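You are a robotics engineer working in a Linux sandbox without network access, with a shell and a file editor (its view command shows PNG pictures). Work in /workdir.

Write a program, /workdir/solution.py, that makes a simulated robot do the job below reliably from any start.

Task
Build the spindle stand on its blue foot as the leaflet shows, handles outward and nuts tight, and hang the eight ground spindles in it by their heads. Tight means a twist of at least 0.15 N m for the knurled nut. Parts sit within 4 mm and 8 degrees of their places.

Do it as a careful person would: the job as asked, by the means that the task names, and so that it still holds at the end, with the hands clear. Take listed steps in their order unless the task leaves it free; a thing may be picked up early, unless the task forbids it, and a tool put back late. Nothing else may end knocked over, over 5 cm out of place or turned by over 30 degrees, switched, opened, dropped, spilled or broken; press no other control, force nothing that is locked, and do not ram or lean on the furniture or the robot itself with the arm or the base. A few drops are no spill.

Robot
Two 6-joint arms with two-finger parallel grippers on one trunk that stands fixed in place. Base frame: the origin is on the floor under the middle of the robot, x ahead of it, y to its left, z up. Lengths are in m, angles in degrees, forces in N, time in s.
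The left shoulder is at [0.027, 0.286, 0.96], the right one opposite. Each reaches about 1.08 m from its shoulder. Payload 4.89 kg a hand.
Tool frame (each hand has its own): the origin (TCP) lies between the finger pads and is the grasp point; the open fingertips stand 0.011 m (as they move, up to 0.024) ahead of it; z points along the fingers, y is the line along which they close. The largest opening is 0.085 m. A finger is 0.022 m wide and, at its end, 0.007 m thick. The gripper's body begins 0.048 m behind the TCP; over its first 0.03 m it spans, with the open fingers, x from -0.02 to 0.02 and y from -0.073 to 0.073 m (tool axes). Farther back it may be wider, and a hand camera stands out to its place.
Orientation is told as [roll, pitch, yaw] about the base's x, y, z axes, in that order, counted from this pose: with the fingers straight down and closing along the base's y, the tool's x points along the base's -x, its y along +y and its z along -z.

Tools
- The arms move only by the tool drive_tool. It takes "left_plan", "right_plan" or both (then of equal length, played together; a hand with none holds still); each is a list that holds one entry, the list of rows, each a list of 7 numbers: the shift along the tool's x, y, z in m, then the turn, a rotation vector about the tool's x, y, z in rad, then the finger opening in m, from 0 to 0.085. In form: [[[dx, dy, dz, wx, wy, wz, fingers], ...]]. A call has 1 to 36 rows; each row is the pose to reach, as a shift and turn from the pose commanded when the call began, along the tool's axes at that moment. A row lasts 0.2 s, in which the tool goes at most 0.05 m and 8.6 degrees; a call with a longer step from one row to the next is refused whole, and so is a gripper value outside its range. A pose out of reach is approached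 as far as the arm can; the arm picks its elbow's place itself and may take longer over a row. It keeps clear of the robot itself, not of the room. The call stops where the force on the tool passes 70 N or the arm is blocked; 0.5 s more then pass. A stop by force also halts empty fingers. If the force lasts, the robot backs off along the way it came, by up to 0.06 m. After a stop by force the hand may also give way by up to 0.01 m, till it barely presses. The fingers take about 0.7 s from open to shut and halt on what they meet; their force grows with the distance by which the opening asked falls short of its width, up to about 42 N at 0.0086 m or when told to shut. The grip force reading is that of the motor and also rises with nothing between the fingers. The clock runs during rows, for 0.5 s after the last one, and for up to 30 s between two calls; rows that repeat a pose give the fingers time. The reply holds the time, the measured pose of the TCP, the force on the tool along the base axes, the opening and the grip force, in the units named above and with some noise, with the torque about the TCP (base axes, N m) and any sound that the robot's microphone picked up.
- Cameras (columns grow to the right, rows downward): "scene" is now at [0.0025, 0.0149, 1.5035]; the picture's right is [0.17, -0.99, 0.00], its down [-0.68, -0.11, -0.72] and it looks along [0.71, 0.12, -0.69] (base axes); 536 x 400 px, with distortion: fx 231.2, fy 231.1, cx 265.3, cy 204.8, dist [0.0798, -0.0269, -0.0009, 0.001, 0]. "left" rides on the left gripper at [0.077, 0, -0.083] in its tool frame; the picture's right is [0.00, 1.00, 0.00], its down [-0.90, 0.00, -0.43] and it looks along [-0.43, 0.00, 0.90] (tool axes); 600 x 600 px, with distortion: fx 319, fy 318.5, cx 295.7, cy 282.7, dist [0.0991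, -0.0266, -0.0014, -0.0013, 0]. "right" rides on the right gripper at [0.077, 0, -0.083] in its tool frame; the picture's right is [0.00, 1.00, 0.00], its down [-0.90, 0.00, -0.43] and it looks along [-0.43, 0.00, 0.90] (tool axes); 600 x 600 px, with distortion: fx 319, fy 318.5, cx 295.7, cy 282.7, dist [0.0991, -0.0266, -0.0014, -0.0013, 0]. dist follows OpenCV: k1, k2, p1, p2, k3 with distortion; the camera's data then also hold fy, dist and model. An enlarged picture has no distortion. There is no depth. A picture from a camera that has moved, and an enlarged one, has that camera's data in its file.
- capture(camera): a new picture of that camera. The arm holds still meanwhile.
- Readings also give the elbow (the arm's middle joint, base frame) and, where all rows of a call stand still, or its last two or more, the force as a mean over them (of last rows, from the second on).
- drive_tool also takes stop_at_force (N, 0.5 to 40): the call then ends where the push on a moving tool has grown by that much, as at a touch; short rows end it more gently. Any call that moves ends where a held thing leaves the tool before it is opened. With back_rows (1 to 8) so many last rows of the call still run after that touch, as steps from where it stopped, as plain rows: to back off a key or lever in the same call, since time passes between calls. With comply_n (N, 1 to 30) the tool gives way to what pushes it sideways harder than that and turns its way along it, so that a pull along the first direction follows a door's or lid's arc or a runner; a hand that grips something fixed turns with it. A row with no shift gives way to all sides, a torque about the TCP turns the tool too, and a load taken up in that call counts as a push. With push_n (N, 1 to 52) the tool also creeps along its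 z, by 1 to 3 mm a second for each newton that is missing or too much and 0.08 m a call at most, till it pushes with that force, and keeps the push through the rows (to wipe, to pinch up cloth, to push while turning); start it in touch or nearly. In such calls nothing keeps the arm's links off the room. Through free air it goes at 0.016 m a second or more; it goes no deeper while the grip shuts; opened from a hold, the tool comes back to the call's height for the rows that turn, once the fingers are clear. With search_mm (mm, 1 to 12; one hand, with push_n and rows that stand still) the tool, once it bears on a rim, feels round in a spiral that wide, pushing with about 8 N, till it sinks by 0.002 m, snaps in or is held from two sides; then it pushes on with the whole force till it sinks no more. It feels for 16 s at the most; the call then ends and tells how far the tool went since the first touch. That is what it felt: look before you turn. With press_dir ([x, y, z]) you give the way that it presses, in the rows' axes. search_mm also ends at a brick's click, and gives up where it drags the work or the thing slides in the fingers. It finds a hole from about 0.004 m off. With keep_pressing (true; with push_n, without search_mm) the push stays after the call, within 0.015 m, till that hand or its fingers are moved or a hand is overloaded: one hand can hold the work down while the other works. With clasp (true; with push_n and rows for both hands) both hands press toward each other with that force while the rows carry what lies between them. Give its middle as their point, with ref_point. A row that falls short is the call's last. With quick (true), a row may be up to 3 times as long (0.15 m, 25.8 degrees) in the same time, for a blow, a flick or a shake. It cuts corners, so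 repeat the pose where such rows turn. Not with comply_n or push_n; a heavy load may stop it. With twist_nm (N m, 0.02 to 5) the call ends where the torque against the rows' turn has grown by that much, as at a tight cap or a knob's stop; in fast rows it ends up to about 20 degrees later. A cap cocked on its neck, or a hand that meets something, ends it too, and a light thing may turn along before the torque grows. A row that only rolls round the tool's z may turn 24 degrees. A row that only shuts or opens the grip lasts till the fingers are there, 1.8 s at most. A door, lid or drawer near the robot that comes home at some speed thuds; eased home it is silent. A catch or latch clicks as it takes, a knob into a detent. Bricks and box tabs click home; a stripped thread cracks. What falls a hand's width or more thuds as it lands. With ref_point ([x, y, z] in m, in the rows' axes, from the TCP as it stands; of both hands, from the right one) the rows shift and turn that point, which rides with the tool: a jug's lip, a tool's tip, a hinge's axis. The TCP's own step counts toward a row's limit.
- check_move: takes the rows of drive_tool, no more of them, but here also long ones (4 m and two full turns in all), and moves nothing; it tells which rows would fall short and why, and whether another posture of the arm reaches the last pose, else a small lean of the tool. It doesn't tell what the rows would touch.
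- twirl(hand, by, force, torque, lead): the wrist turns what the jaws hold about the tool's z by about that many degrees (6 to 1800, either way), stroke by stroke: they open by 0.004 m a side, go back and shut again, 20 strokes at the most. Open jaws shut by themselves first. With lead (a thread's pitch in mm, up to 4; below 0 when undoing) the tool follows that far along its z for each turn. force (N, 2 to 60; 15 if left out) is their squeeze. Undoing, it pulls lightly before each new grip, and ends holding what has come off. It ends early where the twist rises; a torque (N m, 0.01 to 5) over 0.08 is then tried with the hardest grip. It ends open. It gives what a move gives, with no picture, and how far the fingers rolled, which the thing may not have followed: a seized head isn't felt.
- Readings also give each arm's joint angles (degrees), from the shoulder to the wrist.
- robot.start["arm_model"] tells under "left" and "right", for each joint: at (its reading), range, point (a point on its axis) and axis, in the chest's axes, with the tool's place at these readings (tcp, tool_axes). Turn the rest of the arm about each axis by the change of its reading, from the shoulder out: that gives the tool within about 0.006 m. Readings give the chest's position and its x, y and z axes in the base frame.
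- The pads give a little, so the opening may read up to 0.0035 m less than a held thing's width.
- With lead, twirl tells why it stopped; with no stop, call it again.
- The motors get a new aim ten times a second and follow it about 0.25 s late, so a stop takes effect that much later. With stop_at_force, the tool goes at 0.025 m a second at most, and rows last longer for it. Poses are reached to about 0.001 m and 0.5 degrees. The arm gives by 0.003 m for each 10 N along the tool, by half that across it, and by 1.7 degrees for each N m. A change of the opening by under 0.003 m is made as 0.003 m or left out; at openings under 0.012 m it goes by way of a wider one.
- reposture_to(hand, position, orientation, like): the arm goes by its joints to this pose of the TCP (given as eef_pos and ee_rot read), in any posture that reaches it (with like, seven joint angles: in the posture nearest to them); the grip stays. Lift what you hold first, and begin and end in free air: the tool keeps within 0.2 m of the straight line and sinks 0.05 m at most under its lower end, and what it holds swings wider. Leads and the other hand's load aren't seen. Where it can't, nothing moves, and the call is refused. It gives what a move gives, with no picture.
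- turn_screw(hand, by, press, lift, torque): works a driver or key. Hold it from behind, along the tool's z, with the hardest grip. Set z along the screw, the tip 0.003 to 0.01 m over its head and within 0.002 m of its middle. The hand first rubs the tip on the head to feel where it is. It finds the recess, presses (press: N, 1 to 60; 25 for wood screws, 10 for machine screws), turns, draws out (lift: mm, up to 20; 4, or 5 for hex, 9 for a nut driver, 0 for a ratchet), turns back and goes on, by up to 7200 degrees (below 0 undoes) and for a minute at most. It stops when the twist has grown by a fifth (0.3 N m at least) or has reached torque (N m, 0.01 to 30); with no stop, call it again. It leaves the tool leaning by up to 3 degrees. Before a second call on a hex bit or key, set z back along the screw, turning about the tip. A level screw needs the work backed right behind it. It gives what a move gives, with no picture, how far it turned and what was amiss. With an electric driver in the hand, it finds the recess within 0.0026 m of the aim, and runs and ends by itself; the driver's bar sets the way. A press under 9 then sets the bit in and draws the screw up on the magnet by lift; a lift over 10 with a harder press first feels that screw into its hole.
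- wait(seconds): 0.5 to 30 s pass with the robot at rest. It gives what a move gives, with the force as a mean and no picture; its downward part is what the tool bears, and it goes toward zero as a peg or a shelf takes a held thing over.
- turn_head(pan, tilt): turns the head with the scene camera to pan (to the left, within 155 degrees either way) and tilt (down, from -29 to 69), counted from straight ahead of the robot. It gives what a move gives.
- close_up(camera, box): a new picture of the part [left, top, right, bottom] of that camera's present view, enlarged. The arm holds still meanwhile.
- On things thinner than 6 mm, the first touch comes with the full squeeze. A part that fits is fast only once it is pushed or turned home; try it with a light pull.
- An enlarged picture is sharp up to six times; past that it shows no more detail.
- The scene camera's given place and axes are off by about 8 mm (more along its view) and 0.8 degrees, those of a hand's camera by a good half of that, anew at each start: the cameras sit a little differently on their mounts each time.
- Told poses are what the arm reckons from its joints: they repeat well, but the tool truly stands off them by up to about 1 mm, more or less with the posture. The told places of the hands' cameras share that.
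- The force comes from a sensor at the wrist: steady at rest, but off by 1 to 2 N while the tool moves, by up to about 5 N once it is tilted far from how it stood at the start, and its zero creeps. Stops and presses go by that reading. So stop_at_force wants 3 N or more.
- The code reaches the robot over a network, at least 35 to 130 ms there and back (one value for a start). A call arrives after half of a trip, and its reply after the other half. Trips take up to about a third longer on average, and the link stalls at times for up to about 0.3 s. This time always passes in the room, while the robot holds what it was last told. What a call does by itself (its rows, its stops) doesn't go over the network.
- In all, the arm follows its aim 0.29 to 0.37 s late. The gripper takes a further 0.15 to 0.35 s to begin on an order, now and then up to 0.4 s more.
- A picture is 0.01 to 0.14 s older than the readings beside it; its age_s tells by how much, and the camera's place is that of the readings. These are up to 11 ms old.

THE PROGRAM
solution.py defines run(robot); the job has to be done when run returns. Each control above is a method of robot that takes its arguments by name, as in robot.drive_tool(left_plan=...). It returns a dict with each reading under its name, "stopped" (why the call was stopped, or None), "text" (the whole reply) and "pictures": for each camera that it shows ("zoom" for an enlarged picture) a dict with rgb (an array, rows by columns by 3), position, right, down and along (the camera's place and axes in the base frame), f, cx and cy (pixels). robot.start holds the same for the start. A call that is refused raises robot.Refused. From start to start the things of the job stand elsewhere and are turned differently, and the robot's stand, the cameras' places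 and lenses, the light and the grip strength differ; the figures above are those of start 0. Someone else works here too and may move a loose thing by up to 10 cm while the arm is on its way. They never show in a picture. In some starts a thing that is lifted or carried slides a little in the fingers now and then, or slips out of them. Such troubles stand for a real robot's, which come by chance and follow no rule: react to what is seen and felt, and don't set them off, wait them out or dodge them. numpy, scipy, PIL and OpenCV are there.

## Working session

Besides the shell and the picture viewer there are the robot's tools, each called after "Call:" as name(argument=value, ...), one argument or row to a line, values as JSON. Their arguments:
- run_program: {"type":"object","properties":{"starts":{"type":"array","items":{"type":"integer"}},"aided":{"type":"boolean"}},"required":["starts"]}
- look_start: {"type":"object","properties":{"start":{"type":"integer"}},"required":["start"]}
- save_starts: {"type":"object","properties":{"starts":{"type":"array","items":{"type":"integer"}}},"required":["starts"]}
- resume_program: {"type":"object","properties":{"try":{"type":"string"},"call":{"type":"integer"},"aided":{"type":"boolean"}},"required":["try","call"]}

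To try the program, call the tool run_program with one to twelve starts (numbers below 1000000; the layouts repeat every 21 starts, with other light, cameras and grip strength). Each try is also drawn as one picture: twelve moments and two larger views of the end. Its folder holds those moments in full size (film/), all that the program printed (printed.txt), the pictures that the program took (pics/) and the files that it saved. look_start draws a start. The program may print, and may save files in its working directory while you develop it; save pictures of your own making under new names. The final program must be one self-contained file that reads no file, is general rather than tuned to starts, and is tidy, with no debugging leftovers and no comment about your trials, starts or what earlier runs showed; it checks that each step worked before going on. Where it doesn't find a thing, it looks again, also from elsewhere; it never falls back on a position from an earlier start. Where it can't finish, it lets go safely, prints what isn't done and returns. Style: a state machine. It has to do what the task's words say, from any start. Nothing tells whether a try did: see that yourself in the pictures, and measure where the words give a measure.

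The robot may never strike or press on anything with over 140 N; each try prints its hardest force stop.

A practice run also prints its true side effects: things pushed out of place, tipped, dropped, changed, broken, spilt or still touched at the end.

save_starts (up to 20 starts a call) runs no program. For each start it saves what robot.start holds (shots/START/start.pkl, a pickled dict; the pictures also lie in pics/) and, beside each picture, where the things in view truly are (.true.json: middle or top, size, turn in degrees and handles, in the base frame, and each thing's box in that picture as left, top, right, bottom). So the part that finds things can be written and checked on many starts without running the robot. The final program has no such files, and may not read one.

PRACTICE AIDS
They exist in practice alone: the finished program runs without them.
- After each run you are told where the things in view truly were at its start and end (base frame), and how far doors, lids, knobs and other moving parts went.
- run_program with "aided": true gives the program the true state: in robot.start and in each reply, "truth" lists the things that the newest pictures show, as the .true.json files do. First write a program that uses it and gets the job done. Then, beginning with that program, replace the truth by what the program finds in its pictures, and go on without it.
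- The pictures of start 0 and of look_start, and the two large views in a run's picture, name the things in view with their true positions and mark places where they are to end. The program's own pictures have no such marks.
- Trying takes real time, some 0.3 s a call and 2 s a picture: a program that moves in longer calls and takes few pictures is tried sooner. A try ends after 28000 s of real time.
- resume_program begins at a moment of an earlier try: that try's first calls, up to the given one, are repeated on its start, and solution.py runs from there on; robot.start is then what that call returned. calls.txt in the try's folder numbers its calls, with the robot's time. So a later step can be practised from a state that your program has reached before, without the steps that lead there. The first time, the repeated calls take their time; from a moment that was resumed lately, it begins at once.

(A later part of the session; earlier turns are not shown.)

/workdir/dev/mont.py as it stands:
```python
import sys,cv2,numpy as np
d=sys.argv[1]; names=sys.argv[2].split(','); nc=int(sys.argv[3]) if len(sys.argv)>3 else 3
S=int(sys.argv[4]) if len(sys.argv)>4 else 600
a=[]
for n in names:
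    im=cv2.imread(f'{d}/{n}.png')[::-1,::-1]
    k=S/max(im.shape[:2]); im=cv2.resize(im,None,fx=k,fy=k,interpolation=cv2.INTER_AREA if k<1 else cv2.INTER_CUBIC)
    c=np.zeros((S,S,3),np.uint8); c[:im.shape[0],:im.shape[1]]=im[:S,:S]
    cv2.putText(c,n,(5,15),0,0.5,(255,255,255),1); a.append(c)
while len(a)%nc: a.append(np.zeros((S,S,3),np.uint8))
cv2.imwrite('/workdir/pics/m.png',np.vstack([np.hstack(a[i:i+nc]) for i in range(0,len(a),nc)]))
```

View /workdir/pics/m1.png

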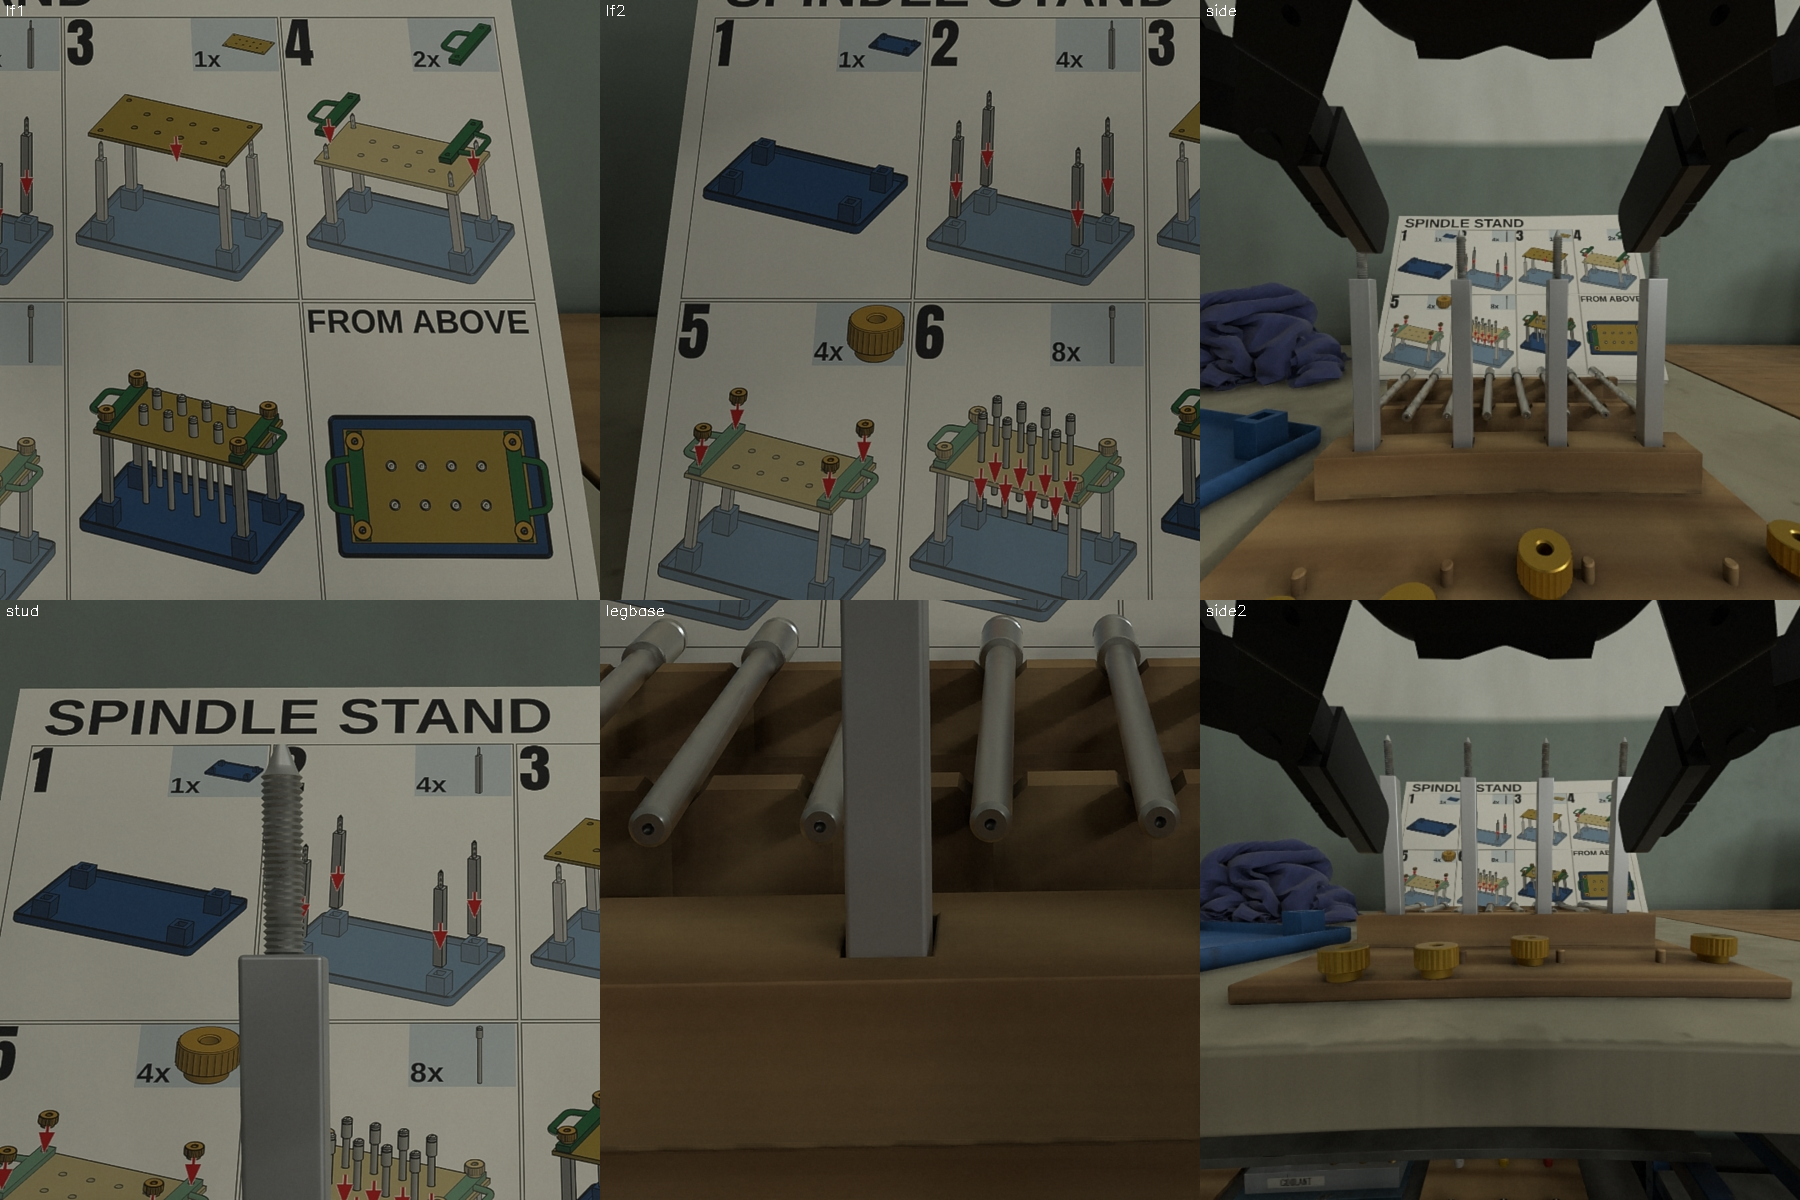

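View /workdir/pics/m2.png

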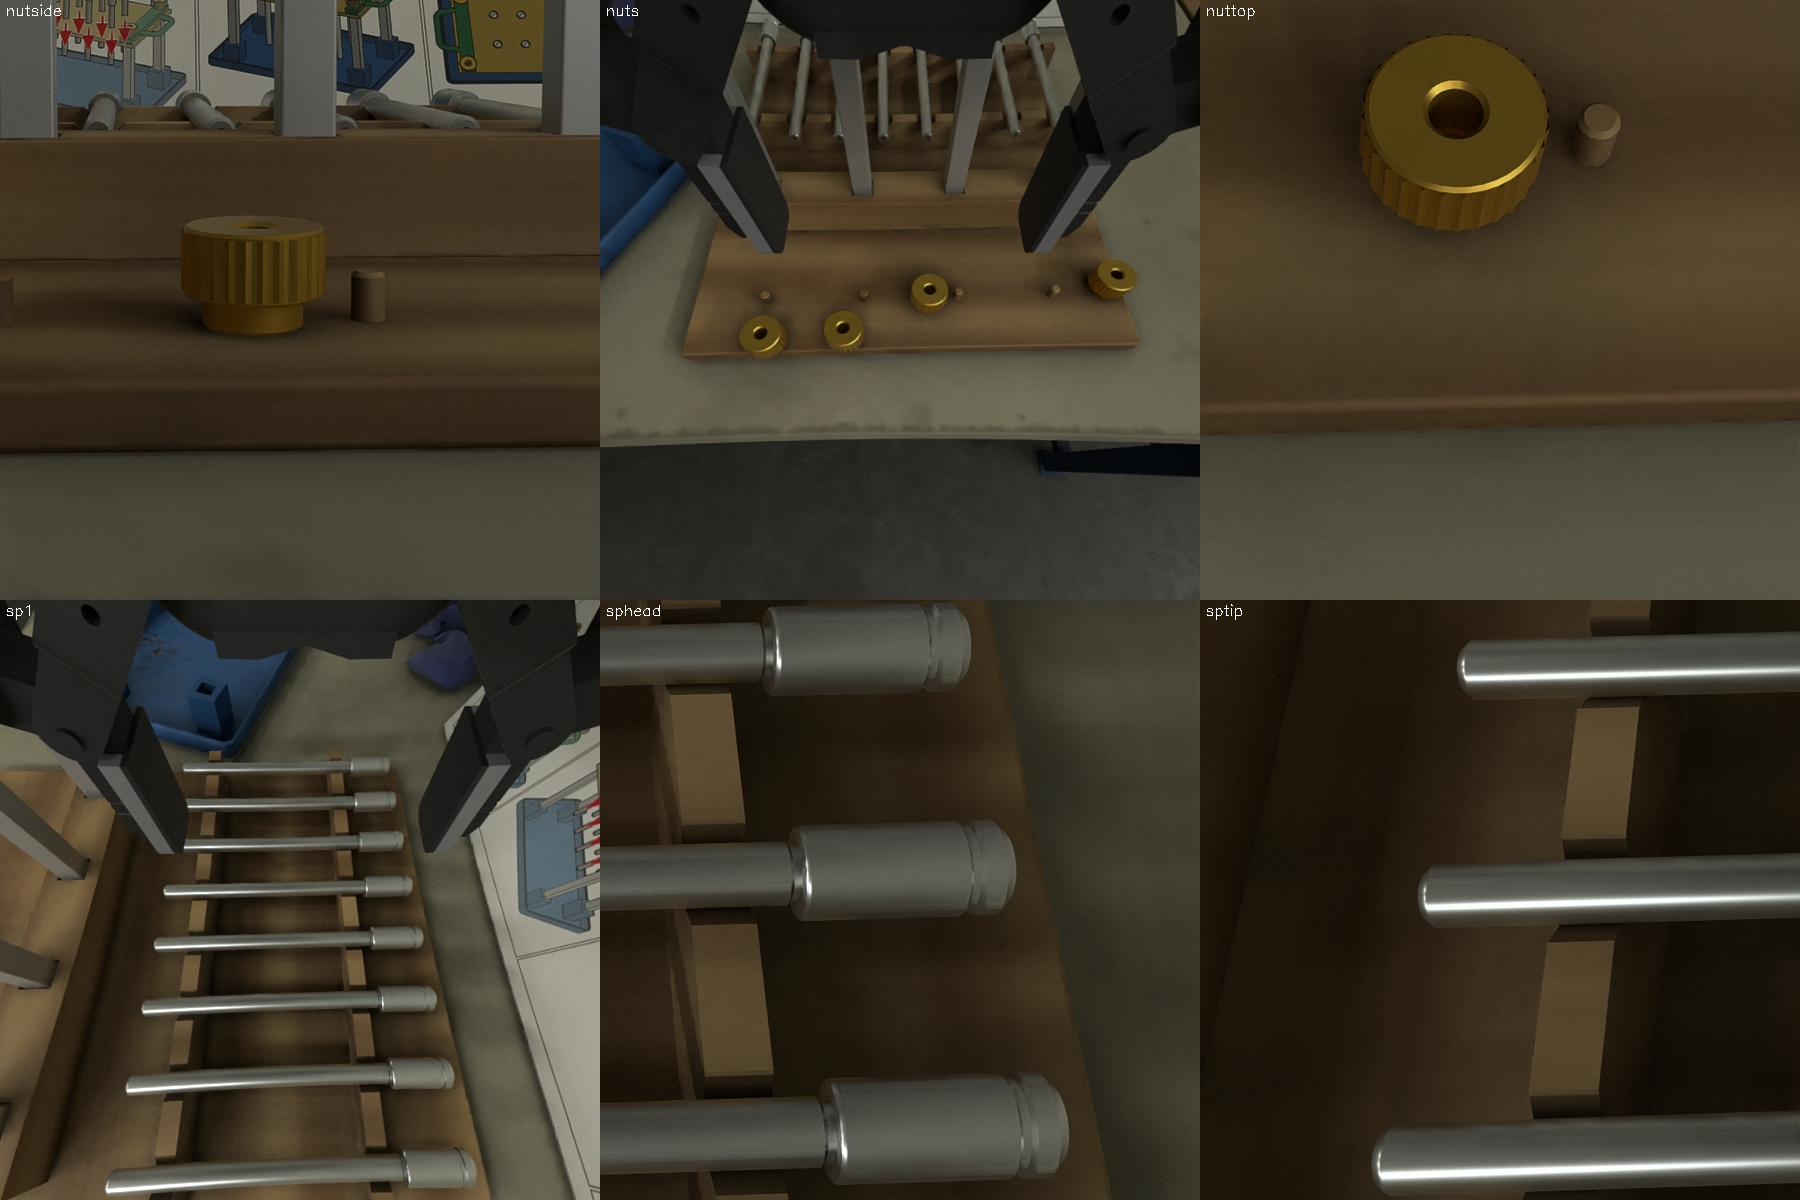

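View /workdir/pics/m3.png

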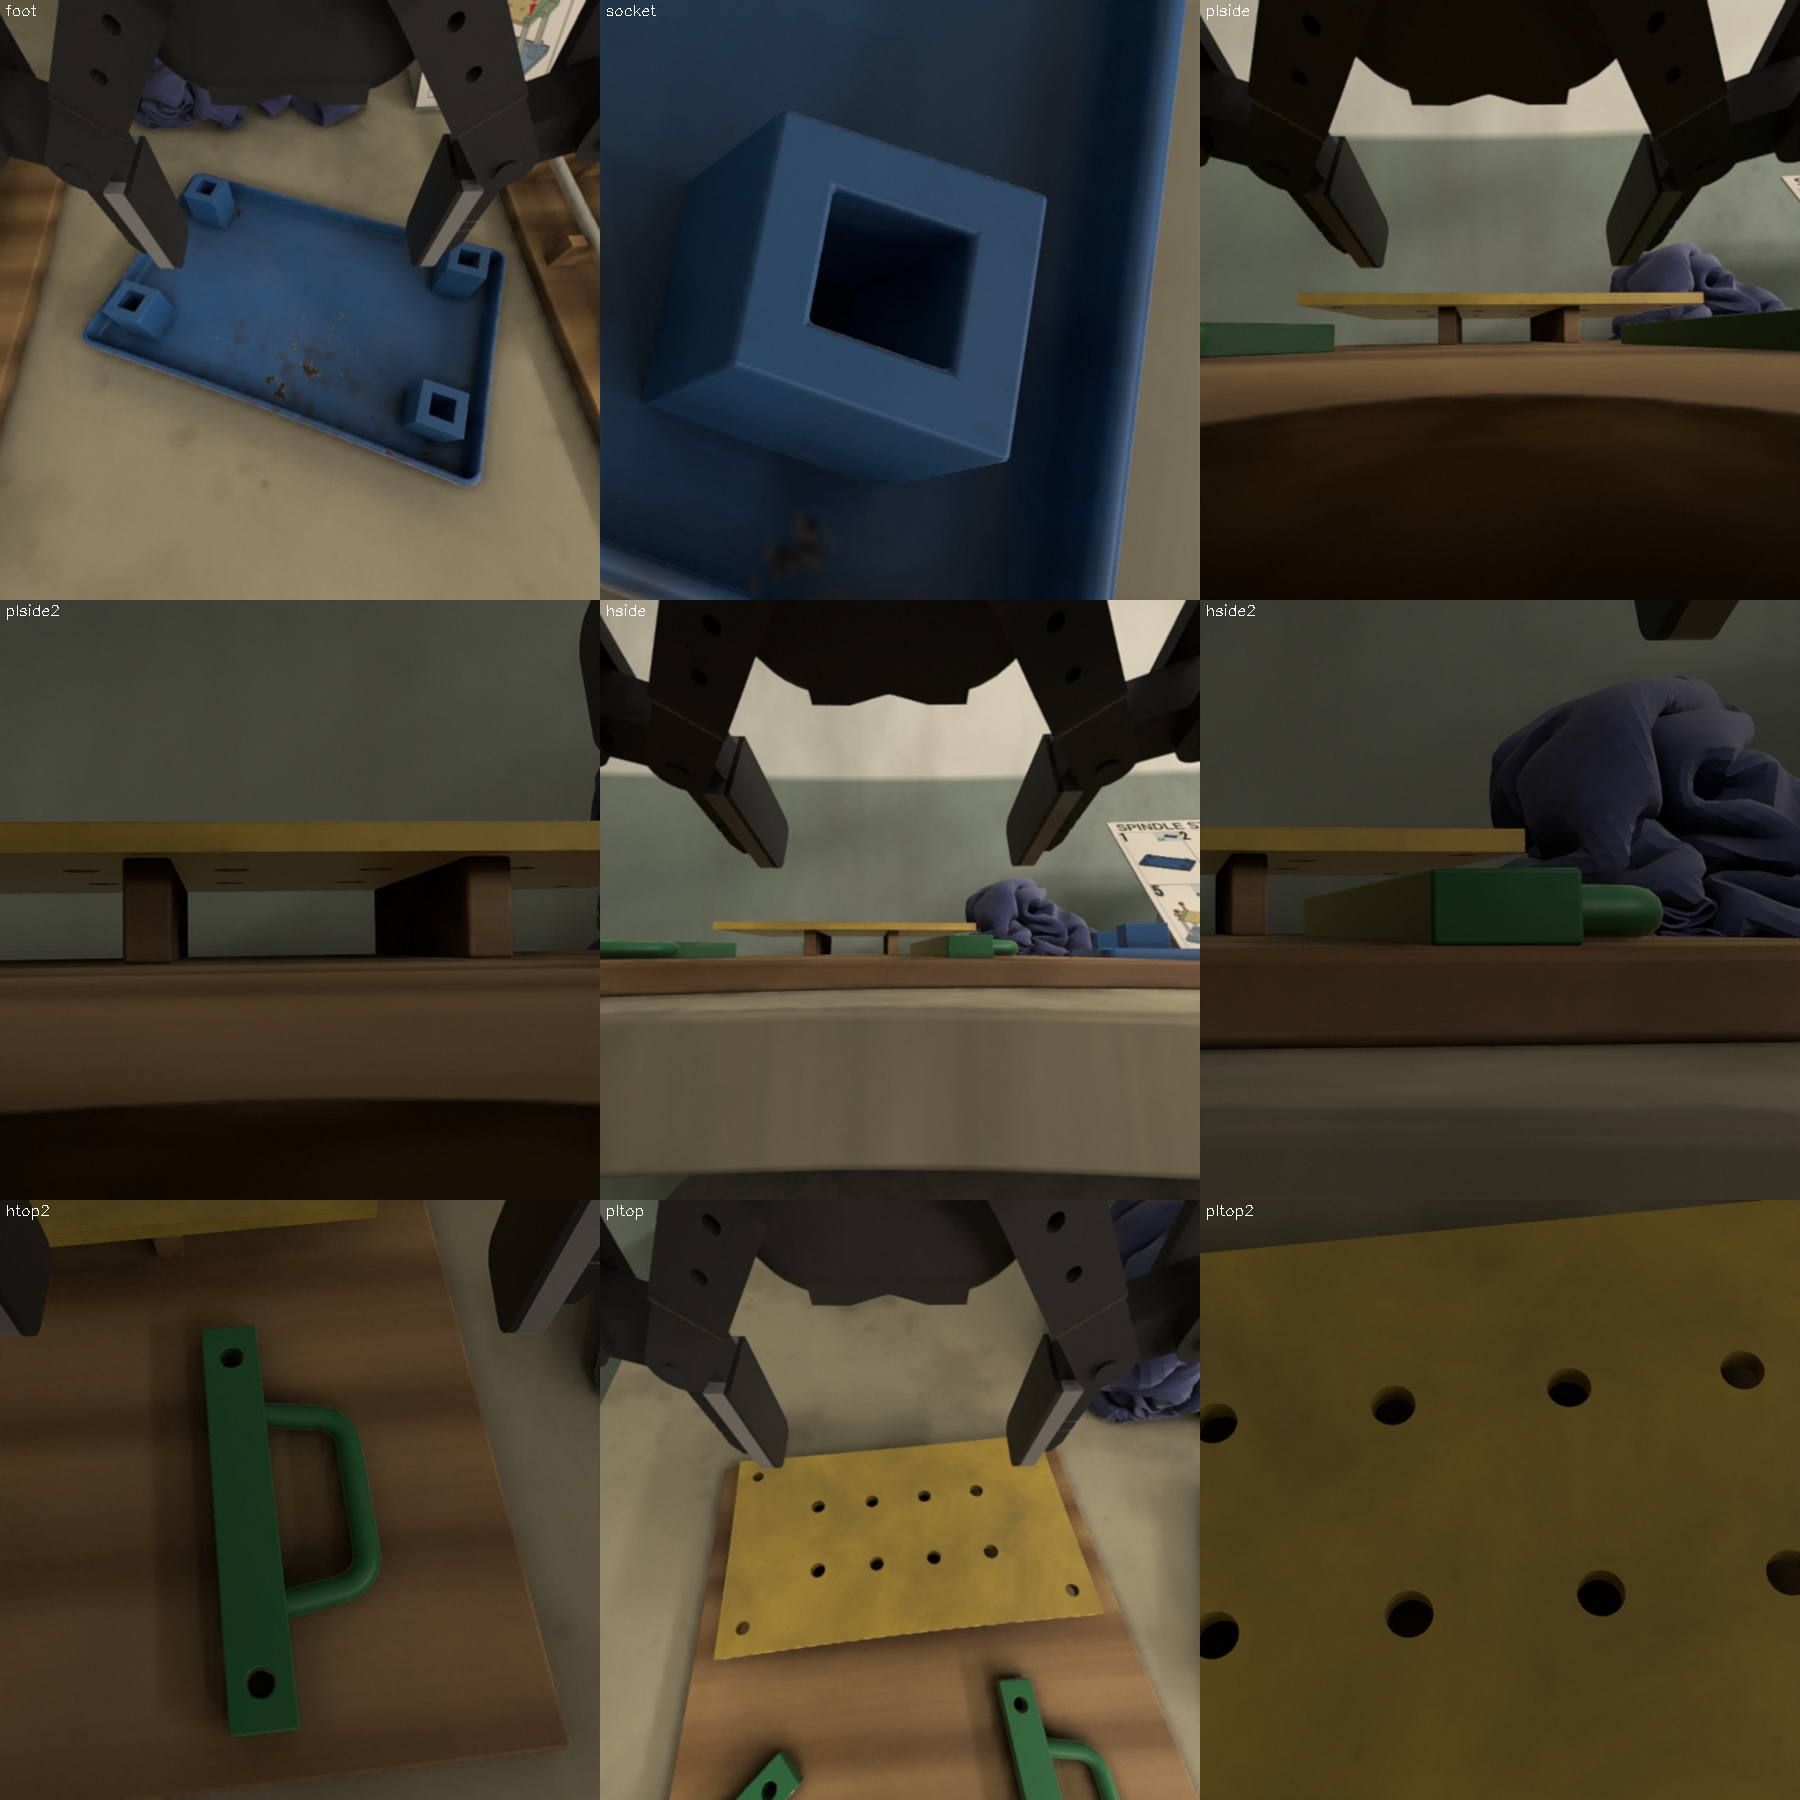

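```bash
cd /workdir; cat > dev/lib0.py <<'E'
import numpy as np, cv2, pickle, time
from scipy.spatial.transform import Rotation as Rot
np.set_printoptions(precision=4,suppress=True,linewidth=200)
R0=np.diag([-1.0,1.0,-1.0])
def rot(roll=0,pitch=0,yaw=0):
    return Rot.from_euler('xyz',[roll,pitch,yaw],degrees=True).as_matrix()@R0
def rz(a): return Rot.from_euler('z',a,degrees=True).as_matrix()
class Arm:
    def __init__(s,io,side):
        s.io=io; s.side=side; s.w=0.085; s.sync()
    def sync(s): s.cp,s.cR=s.p,s.R
    @property
    def p(s): return np.array(s.io.last[s.side+'_eef_pos'],float)
    @property
    def R(s): return rot(*s.io.last[s.side+'_ee_rot'])
    @property
    def F(s): return np.array(s.io.last[s.side+'_force'],float)
    def info(s):
        l=s.io.last; d=s.side
        return f"t={l['clock']} p={s.p} e={(s.p-s.cp)*1000} er={np.degrees(Rot.from_matrix(s.R@s.cR.T).as_rotvec()).round(2)} F={l[d+'_force']} T={l[d+'_wrist_torque']} w={l[d+'_width']} g={l[d+'_gripper_force']} st={l['stopped']}"
    def path(s,poses,**kw):
        rows=[[*map(float,s.cR.T@(p-s.cp)),*map(float,Rot.from_matrix(s.cR.T@R).as_rotvec()),float(w)] for p,R,w in poses]
        r=s.io.call('drive_tool',**{s.side+'_plan':[rows]},**kw)
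        s.cp,s.cR,s.w=poses[-1]
        if r['stopped'] or 'push_n' in kw or 'comply_n' in kw: s.sync()
        return r
    def go(s,p=None,R=None,w=None,step=0.04,astep=8.0,hold=0,**kw):
        p0,Rs=s.cp,s.cR
        p=p0 if p is None else np.array(p,float); R=Rs if R is None else R
        if w is not None: s.w=w
        d=p-p0; rv=Rot.from_matrix(Rs.T@R).as_rotvec()
        n=int(max(1,np.ceil(np.linalg.norm(d)/step),np.ceil(np.degrees(np.linalg.norm(rv))/astep)))
        if n+hold>36:
            s.go(p0+(p-p0)/2,Rs@Rot.from_rotvec(rv/2).as_matrix(),None,step,astep,**kw)
            return s.go(p,R,None,step,astep,hold,**kw)
        rows=[(p0+d*k/n,Rs@Rot.from_rotvec(rv*k/n).as_matrix(),s.w) for k in range(1,n+1)]
        rows+=[rows[-1]]*hold
        return s.path(rows,**kw)
class IO:
    def __init__(s,robot): s.robot=robot; s.last=dict(robot.start); s.n=0
    def call(s,name,**kw):
        r=getattr(s.robot,name)(**kw)
        for k,v in r.items():
            if k!='pictures': s.last[k]=v
        return r
    def snap(s,cam,tag,box=None):
        if box is None:
            r=s.call('capture',camera=cam); p=r['pictures'][cam]
        else:
            r=s.call('close_up',camera=cam,box=box); p=r['pictures']['zoom']
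        pickle.dump((p,{k:v for k,v in s.last.items() if k!='pictures'},r.get('truth')),open(f'{tag}.pkl','wb'))
        cv2.imwrite(f'{tag}.png',p['rgb'][:,:,::-1])
        return p
def proj(pic,P):
    d=np.array(P)-pic['position']
    z=d@pic['along']
    return np.array([pic['cx']+pic['f']*(d@pic['right'])/z,pic['cy']+pic['f']*(d@pic['down'])/z])
def zoom(io,cam,pic,P,half,tag):
    u=proj(pic,P)
    u=np.clip(u,half,599-half)
    io.snap(cam,tag,[int(u[0]-half),int(u[1]-half),int(u[0]+half),int(u[1]+half)])
def extra(r):
    skip=('left_','right_','clock','chest','head','left joints','right joints')
    return ' | '.join(l for l in r['text'].split('\n') if not l.startswith(skip))
E
cat dev/lib0.py > solution.py; cat >> solution.py <<'E'
def run(robot):
    io=IO(robot); L=Arm(io,'left'); R=Arm(io,'right')
    c=np.array([0.812,0.118,0.774]); k=0
    for (tilt,head,dist,rolls) in [(0,0,0.14,[-90,-45,0,45,90]),(30,-20,0.13,[0,90]),(30,-80,0.13,[0]),(25,40,0.13,[0])]:
        for ro in rolls:
            Rt=rot(0,-tilt,head)@rz(ro)
            L.go(c-Rt[:,2]*dist,Rt,hold=1); print(L.info())
            io.snap('left',f'cl{k}'); print('  ',L.info()); k+=1
    L.go([0.78,0.12,0.9],rot()); print(L.info())
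    for d in [0.0002,0.0002,0.0005,-0.0005,0.001,-0.001,0.003]:
        L.go(L.cp+[d,0,0]); print(d,L.info())
    io.call('wait',seconds=2); print(L.info())
    # plate views
    c=np.array([0.883,0.45,0.778]); k=0
    for (tilt,head,dist,rolls) in [(0,0,0.14,[-90,0,90]),(30,0,0.13,[0])]:
        for ro in rolls:
            Rt=rot(0,-tilt,head)@rz(ro)
            L.go(c-Rt[:,2]*dist,Rt,hold=1); print(L.info())
            p=io.snap('left',f'pl{k}'); zoom(io,'left',p,c,170,f'plz{k}'); k+=1
    c=np.array([0.737,0.363,0.76]); k=0
    for ro in [0,90]:
        Rt=rot()@rz(ro); L.go(c-Rt[:,2]*0.1,Rt,hold=1)
        p=io.snap('left',f'h{k}'); zoom(io,'left',p,c,130,f'hz{k}'); k+=1
    # grip a socket and slide the foot
    c=np.array([0.812,0.118,0.774]); Rf=rz(-110)
    s=c+Rf@[-0.095,-0.052,0]
    L.go(s+[0,0,0.1],rot(0,0,-20),w=0.045)
    p=io.snap('left','s0'); zoom(io,'left',p,s,50,'s0z')
    r=L.go(s+[0,0,0.008],stop_at_force=8); print(L.info(),extra(r))
    r=L.go(w=0.0); print(L.info(),extra(r))
    r=L.go(L.cp+[0,0,0.002],hold=2); print(L.info(),extra(r))
    tgt=np.array([0.73,0.14,0.774]); Rg=rz(-70)
    p0=L.cp.copy()
    rows=[]
    for i in range(1,21):
        f=i/20; cc=c+(tgt-c)*f; a=-110+40*f
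        ss=cc+rz(a)@[-0.095,-0.052,0]; ss[2]=p0[2]
        rows.append((ss,rot(0,0,a+90),0.0))
    r=L.path(rows[:10]); print(L.info(),extra(r))
    r=L.path(rows[10:]); print(L.info(),extra(r))
    r=L.go(w=0.04); print(L.info(),extra(r))
    L.go(L.cp+[0,0,0.12])
    io.snap('left','after')
E
```

```text
(no output)
```

Call:
run_program(
  starts=[0],
  aided=true,
)

```text
start 0: the program ran to its end; ended at 73 s after 56 calls; force stops 0; side effects: none; picture: runs/005_start0/film.png
truly, at the start (base frame, m): stand foot middle [0.812, 0.118, 0.757], turned -110.0 degrees; hole plate middle [0.883, 0.45, 0.775], turned -84.0 degrees; lifting handle middle [0.703, 0.542, 0.754], turned -136.0 degrees; lifting handle middle [0.737, 0.363, 0.754], turned -84.0 degrees; stand leg middle [0.77, -0.094, 0.83], turned -89.0 degrees; stand leg middle [0.772, -0.154, 0.83], turned -89.0 degrees; stand leg middle [0.773, -0.214, 0.83], turned -89.0 degrees; stand leg middle [0.775, -0.274, 0.83], turned -89.0 degrees; ground spindle middle [0.89, -0.069, 0.772], turned -89.0 degrees; ground spindle middle [0.89, -0.101, 0.772], turned -89.0 degrees; ground spindle middle [0.891, -0.133, 0.772], turned -89.0 degrees; ground spindle middle [0.892, -0.165, 0.772], turned -89.0 degrees; ground spindle middle [0.893, -0.197, 0.772], turned -89.0 degrees; ground spindle middle [0.893, -0.229, 0.772], turned -89.0 degrees; ground spindle middle [0.894, -0.261, 0.772], turned -89.0 degrees; ground spindle middle [0.895, -0.293, 0.772], turned -89.0 degrees
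truly, at the end (base frame, m): stand foot middle [0.719, 0.14, 0.757], turned -109.0 degrees; hole plate middle [0.883, 0.45, 0.775], turned -84.0 degrees; lifting handle middle [0.703, 0.542, 0.754], turned -136.0 degrees; lifting handle middle [0.737, 0.363, 0.754], turned -84.0 degrees; stand leg middle [0.77, -0.094, 0.83], turned -89.0 degrees; stand leg middle [0.772, -0.154, 0.83], turned -89.0 degrees; stand leg middle [0.773, -0.214, 0.83], turned -89.0 degrees; stand leg middle [0.775, -0.274, 0.83], turned -89.0 degrees; ground spindle middle [0.89, -0.069, 0.772], turned -89.0 degrees; ground spindle middle [0.89, -0.101, 0.772], turned -89.0 degrees; ground spindle middle [0.891, -0.133, 0.772], turned -89.0 degrees; ground spindle middle [0.892, -0.165, 0.772], turned -89.0 degrees; ground spindle middle [0.893, -0.197, 0.772], turned -89.0 degrees; ground spindle middle [0.893, -0.229, 0.772], turned -89.0 degrees; ground spindle middle [0.894, -0.261, 0.772], turned -89.0 degrees; ground spindle middle [0.895, -0.293, 0.772], turned -89.0 degrees
[0.7807 0.1194 0.9003] e=[-0.2 -0.6  0.3] er=[-0.2 -0.   0.1] F=[0.3, -0.3, 0.2] T=[0.04, 0.05, -0.02] w=0.0851 g=0.0 st=None
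-0.0005 t=30.6 p=[0.7807 0.1195 0.9004] e=[ 0.3 -0.5  0.4] er=[-0.2 -0.   0.1] F=[0.6, -0.3, -0.1] T=[0.04, 0.09, -0.01] w=0.0851 g=0.1 st=None
0.001 t=31.5 p=[0.7818 0.1198 0.9005] e=[ 0.4 -0.2  0.5] er=[-0.2 -0.   0.1] F=[0.3, -0.2, 0.0] T=[0.03, 0.05, -0.02] w=0.0851 g=0.0 st=None
-0.001 t=32.4 p=[0.7806 0.1195 0.9   ] e=[ 0.2 -0.5  0. ] er=[-0.2 -0.   0.1] F=[0.1, -0.5, 0.2] T=[0.05, 0.01, -0.01] w=0.0851 g=0.1 st=None
0.003 t=33.3 p=[0.7836 0.12   0.9005] e=[0.2 0.  0.5] er=[-0.2 -0.   0.1] F=[-0.5, -0.1, -0.4] T=[0.0, -0.06, -0.01] w=0.0851 g=0.1 st=None
t=35.9 p=[0.7835 0.1199 0.9005] e=[ 0.1 -0.1  0.5] er=[-0.2 -0.   0.1] F=[0.0, 0.0, -0.1] T=[0.0, 0.02, -0.01] w=0.0851 g=0.1 st=None
t=39.2 p=[0.8831 0.45   0.9181] e=[0.1 0.  0.1] er=[ 0.1 -0.1  0.1] F=[0.0, -0.3, -0.1] T=[0.04, -0.01, -0.01] w=0.0851 g=0.0 st=None
t=42.6 p=[0.883  0.4498 0.9181] e=[ 0.  -0.2  0.1] er=[ 0.1 -0.1  0.1] F=[-0.3, -0.1, 0.1] T=[0.0, -0.06, 0.0] w=0.0851 g=0.0 st=None
t=46.1 p=[0.883  0.4498 0.9182] e=[ 0.  -0.2  0.2] er=[-0.1 -0.1  0.1] F=[0.2, -0.3, 0.2] T=[0.06, 0.03, -0.01] w=0.0851 g=0.0 st=None
t=49.6 p=[0.8178 0.4495 0.8913] e=[-0.2    -0.5     0.7167] er=[-0.09 -0.    0.05] F=[0.6, 0.3, -0.3] T=[-0.09, 0.05, 0.0] w=0.0851 g=0.1 st=None
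t=62.1 p=[0.7953 0.2243 0.7934] e=[0. 0. 0.] er=[0. 0. 0.] F=[-0.1, -2.5, -1.3] T=[0.07, 0.08, 0.0] w=0.0455 g=1.1 st=stopped in row 3 (left hand): the force on the tool changed by as much as was asked; the commanded pose now lies on the row's line, as far along as the tool got stopped in row 3 (left hand): the force on the tool changed by as much as was asked; the commanded pose now lies on the row's line, as far along as the tool got
t=63.6 p=[0.7954 0.2248 0.7978] e=[0.1 0.5 4.4] er=[-0.35 -0.08  0.  ] F=[-3.6, -1.3, 8.3] T=[-0.05, 0.09, -0.03] w=0.0 g=33.8 st=None 
t=65.0 p=[0.7954 0.2248 0.7978] e=[0.1 0.5 2.4] er=[-0.26 -0.12  0.  ] F=[-0.9, -1.1, 4.4] T=[0.01, 0.1, -0.02] w=0.0 g=33.5 st=None 
t=67.7 p=[0.7193 0.2239 0.7955] e=[ 0.3 -0.1  0.1] er=[-0.2 -0.3  0.2] F=[0.1, -0.8, 0.2] T=[0.06, 0.02, 0.01] w=0.0 g=34.0 st=None 
t=70.4 p=[0.649  0.2118 0.7958] e=[0.3559 0.3142 0.4   ] er=[-0.18 -0.38  0.3 ] F=[0.6, -0.2, 0.2] T=[0.04, 0.1, 0.0] w=0.0 g=34.0 st=None 
t=71.9 p=[0.6489 0.2116 0.7958] e=[0.2559 0.1142 0.4   ] er=[-0.18 -0.38  0.3 ] F=[0.6, 0.1, 0.3] T=[0.0, 0.08, -0.01] w=0.04 g=0.1 st=None
```

```bash
cd /workdir; cat runs/005_start0/printed.txt
```

```text
t=3.3 p=[0.8121 0.1176 0.9141] e=[ 0.1 -0.4  0.1] er=[ 0.2 -0.  -0.3] F=[0.1, -0.2, 0.3] T=[0.03, 0.03, 0.01] w=0.0851 g=0.0 st=None
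   t=3.3 p=[0.8121 0.1176 0.9141] e=[ 0.1 -0.4  0.1] er=[ 0.2 -0.  -0.3] F=[0.1, -0.2, 0.3] T=[0.03, 0.03, 0.01] w=0.0851 g=0.0 st=None
t=5.5 p=[0.8121 0.1173 0.9138] e=[ 0.1 -0.7 -0.2] er=[ 0.07 -0.21  0.1 ] F=[0.2, -0.3, 0.4] T=[0.04, 0.03, 0.01] w=0.0851 g=0.0 st=None
   t=5.5 p=[0.8121 0.1173 0.9138] e=[ 0.1 -0.7 -0.2] er=[ 0.07 -0.21  0.1 ] F=[0.2, -0.3, 0.4] T=[0.04, 0.03, 0.01] w=0.0851 g=0.0 st=None
t=7.7 p=[0.8122 0.1173 0.9142] e=[ 0.2 -0.7  0.2] er=[-0.1  0.  -0.2] F=[-0.2, -0.1, 0.0] T=[0.03, -0.02, -0.01] w=0.0851 g=0.1 st=None
   t=7.7 p=[0.8122 0.1173 0.9142] e=[ 0.2 -0.7  0.2] er=[-0.1  0.  -0.2] F=[-0.2, -0.1, 0.0] T=[0.03, -0.02, -0.01] w=0.0851 g=0.1 st=None
t=9.9 p=[0.8122 0.1173 0.9144] e=[ 0.2 -0.7  0.4] er=[-0.14 -0.   -0.  ] F=[0.0, -0.1, 0.3] T=[0.01, 0.0, -0.03] w=0.0851 g=0.0 st=None
   t=9.9 p=[0.8122 0.1173 0.9144] e=[ 0.2 -0.7  0.4] er=[-0.14 -0.   -0.  ] F=[0.0, -0.1, 0.3] T=[0.01, 0.0, -0.03] w=0.0851 g=0.0 st=None
t=12.1 p=[0.8122 0.1173 0.9145] e=[ 0.2 -0.7  0.5] er=[-0.1  0.1 -0.2] F=[-0.3, -0.3, -0.2] T=[0.03, -0.05, 0.0] w=0.0851 g=0.1 st=None
   t=12.1 p=[0.8122 0.1173 0.9145] e=[ 0.2 -0.7  0.5] er=[-0.1  0.1 -0.2] F=[-0.3, -0.3, -0.2] T=[0.03, -0.05, 0.0] w=0.0851 g=0.1 st=None
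t=15.1 p=[0.7504 0.1398 0.8872] e=[-0.52   -0.4313  0.6167] er=[-0. -0.  0.] F=[0.7, 0.5, -0.1] T=[-0.09, 0.07, -0.03] w=0.0851 g=0.0 st=None
   t=15.1 p=[0.7504 0.1398 0.8872] e=[-0.52   -0.4313  0.6167] er=[-0. -0.  0.] F=[0.7, 0.5, -0.1] T=[-0.09, 0.07, -0.03] w=0.0851 g=0.0 st=None
t=18.4 p=[0.7508 0.1397 0.8867] e=[-0.12   -0.5313  0.1167] er=[ 0.09 -0.03 -0.1 ] F=[0.3, 0.8, -0.2] T=[-0.13, 0.03, -0.04] w=0.0851 g=0.1 st=None
   t=18.4 p=[0.7508 0.1397 0.8867] e=[-0.12   -0.5313  0.1167] er=[ 0.09 -0.03 -0.1 ] F=[0.3, 0.8, -0.2] T=[-0.13, 0.03, -0.04] w=0.0851 g=0.1 st=None
t=20.6 p=[0.801  0.1823 0.8868] e=[0.2871 0.2875 0.2167] er=[ 0.03 -0.17  0.2 ] F=[0.2, 0.7, 0.7] T=[-0.04, 0.04, -0.06] w=0.0851 g=0.0 st=None
   t=20.6 p=[0.801  0.1823 0.8868] e=[0.2871 0.2875 0.2167] er=[ 0.03 -0.17  0.2 ] F=[0.2, 0.7, 0.7] T=[-0.04, 0.04, -0.06] w=0.0851 g=0.0 st=None
t=24.8 p=[0.7696 0.0823 0.8921] e=[-0.3132 -0.385   0.28  ] er=[ 0.19 -0.23 -0.1 ] F=[0.5, -0.3, -0.2] T=[0.05, 0.04, 0.06] w=0.0851 g=0.0 st=None
   t=24.8 p=[0.7696 0.0823 0.8921] e=[-0.3132 -0.385   0.28  ] er=[ 0.19 -0.23 -0.1 ] F=[0.5, -0.3, -0.2] T=[0.05, 0.04, 0.06] w=0.0851 g=0.0 st=None
t=26.9 p=[0.7799 0.1198 0.9003] e=[-0.1 -0.2  0.3] er=[-0.2 -0.1 -0. ] F=[-0.1, -0.5, 0.1] T=[0.06, 0.0, -0.01] w=0.0851 g=0.1 st=None
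0.0002 t=27.8 p=[0.78   0.1195 0.9003] e=[-0.2 -0.5  0.3] er=[-0.2 -0.   0.1] F=[0.2, -0.3, 0.2] T=[0.05, 0.03, -0.01] w=0.0851 g=0.0 st=None
0.0002 t=28.8 p=[0.7808 0.1195 0.9004] e=[ 0.4 -0.5  0.4] er=[-0.2 -0.   0.1] F=[0.5, -0.5, -0.2] T=[0.07, 0.07, -0.01] w=0.0851 g=0.1 st=None
0.0005 t=29.7 p=[0.7807 0.1194 0.9003] e=[-0.2 -0.6  0.3] er=[-0.2 -0.   0.1] F=[0.3, -0.3, 0.2] T=[0.04, 0.05, -0.02] w=0.0851 g=0.0 st=None
-0.0005 t=30.6 p=[0.7807 0.1195 0.9004] e=[ 0.3 -0.5  0.4] er=[-0.2 -0.   0.1] F=[0.6, -0.3, -0.1] T=[0.04, 0.09, -0.01] w=0.0851 g=0.1 st=None
0.001 t=31.5 p=[0.7818 0.1198 0.9005] e=[ 0.4 -0.2  0.5] er=[-0.2 -0.   0.1] F=[0.3, -0.2, 0.0] T=[0.03, 0.05, -0.02] w=0.0851 g=0.0 st=None
-0.001 t=32.4 p=[0.7806 0.1195 0.9   ] e=[ 0.2 -0.5  0. ] er=[-0.2 -0.   0.1] F=[0.1, -0.5, 0.2] T=[0.05, 0.01, -0.01] w=0.0851 g=0.1 st=None
0.003 t=33.3 p=[0.7836 0.12   0.9005] e=[0.2 0.  0.5] er=[-0.2 -0.   0.1] F=[-0.5, -0.1, -0.4] T=[0.0, -0.06, -0.01] w=0.0851 g=0.1 st=None
t=35.9 p=[0.7835 0.1199 0.9005] e=[ 0.1 -0.1  0.5] er=[-0.2 -0.   0.1] F=[0.0, 0.0, -0.1] T=[0.0, 0.02, -0.01] w=0.0851 g=0.1 st=None
t=39.2 p=[0.8831 0.45   0.9181] e=[0.1 0.  0.1] er=[ 0.1 -0.1  0.1] F=[0.0, -0.3, -0.1] T=[0.04, -0.01, -0.01] w=0.0851 g=0.0 st=None
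t=42.6 p=[0.883  0.4498 0.9181] e=[ 0.  -0.2  0.1] er=[ 0.1 -0.1  0.1] F=[-0.3, -0.1, 0.1] T=[0.0, -0.06, 0.0] w=0.0851 g=0.0 st=None
t=46.1 p=[0.883  0.4498 0.9182] e=[ 0.  -0.2  0.2] er=[-0.1 -0.1  0.1] F=[0.2, -0.3, 0.2] T=[0.06, 0.03, -0.01] w=0.0851 g=0.0 st=None
t=49.6 p=[0.8178 0.4495 0.8913] e=[-0.2    -0.5     0.7167] er=[-0.09 -0.    0.05] F=[0.6, 0.3, -0.3] T=[-0.09, 0.05, 0.0] w=0.0851 g=0.1 st=None
t=62.1 p=[0.7953 0.2243 0.7934] e=[0. 0. 0.] er=[0. 0. 0.] F=[-0.1, -2.5, -1.3] T=[0.07, 0.08, 0.0] w=0.0455 g=1.1 st=stopped in row 3 (left hand): the force on the tool changed by as much as was asked; the commanded pose now lies on the row's line, as far along as the tool got stopped in row 3 (left hand): the force on the tool changed by as much as was asked; the commanded pose now lies on the row's line, as far along as the tool got
t=63.6 p=[0.7954 0.2248 0.7978] e=[0.1 0.5 4.4] er=[-0.35 -0.08  0.  ] F=[-3.6, -1.3, 8.3] T=[-0.05, 0.09, -0.03] w=0.0 g=33.8 st=None 
t=65.0 p=[0.7954 0.2248 0.7978] e=[0.1 0.5 2.4] er=[-0.26 -0.12  0.  ] F=[-0.9, -1.1, 4.4] T=[0.01, 0.1, -0.02] w=0.0 g=33.5 st=None 
t=67.7 p=[0.7193 0.2239 0.7955] e=[ 0.3 -0.1  0.1] er=[-0.2 -0.3  0.2] F=[0.1, -0.8, 0.2] T=[0.06, 0.02, 0.01] w=0.0 g=34.0 st=None 
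t=70.4 p=[0.649  0.2118 0.7958] e=[0.3559 0.3142 0.4   ] er=[-0.18 -0.38  0.3 ] F=[0.6, -0.2, 0.2] T=[0.04, 0.1, 0.0] w=0.0 g=34.0 st=None 
t=71.9 p=[0.6489 0.2116 0.7958] e=[0.2559 0.1142 0.4   ] er=[-0.18 -0.38  0.3 ] F=[0.6, 0.1, 0.3] T=[0.0, 0.08, -0.01] w=0.04 g=0.1 st=None 
```

```bash
cd /workdir; python3 - <<'E'
import pickle
for n in ['cl0','cl4','cl8','pl0','h1','s0','after']:
    p,l,t=pickle.load(open(f'runs/005_start0/{n}.pkl','rb'))
    print(n,l['clock'],[(x['centre'],x['yaw']) for x in (t or []) if x['name']=='stand foot'])
E
python3 dev/mont.py runs/005_start0 cl0,cl2,cl6,s0,s0z,after 3 500
```

```text
cl0 3.3 [([0.812, 0.118, 0.757], -110.0)]
cl4 12.1 [([0.812, 0.118, 0.757], -110.0)]
cl8 24.8 [([0.812, 0.118, 0.757], -110.0)]
pl0 39.2 [([0.812, 0.118, 0.757], -110.0)]
h1 55.0 [([0.812, 0.118, 0.757], -110.0)]
s0 57.6 [([0.812, 0.118, 0.757], -110.0)]
after 73.2 [([0.719, 0.14, 0.757], -109.0)]
```

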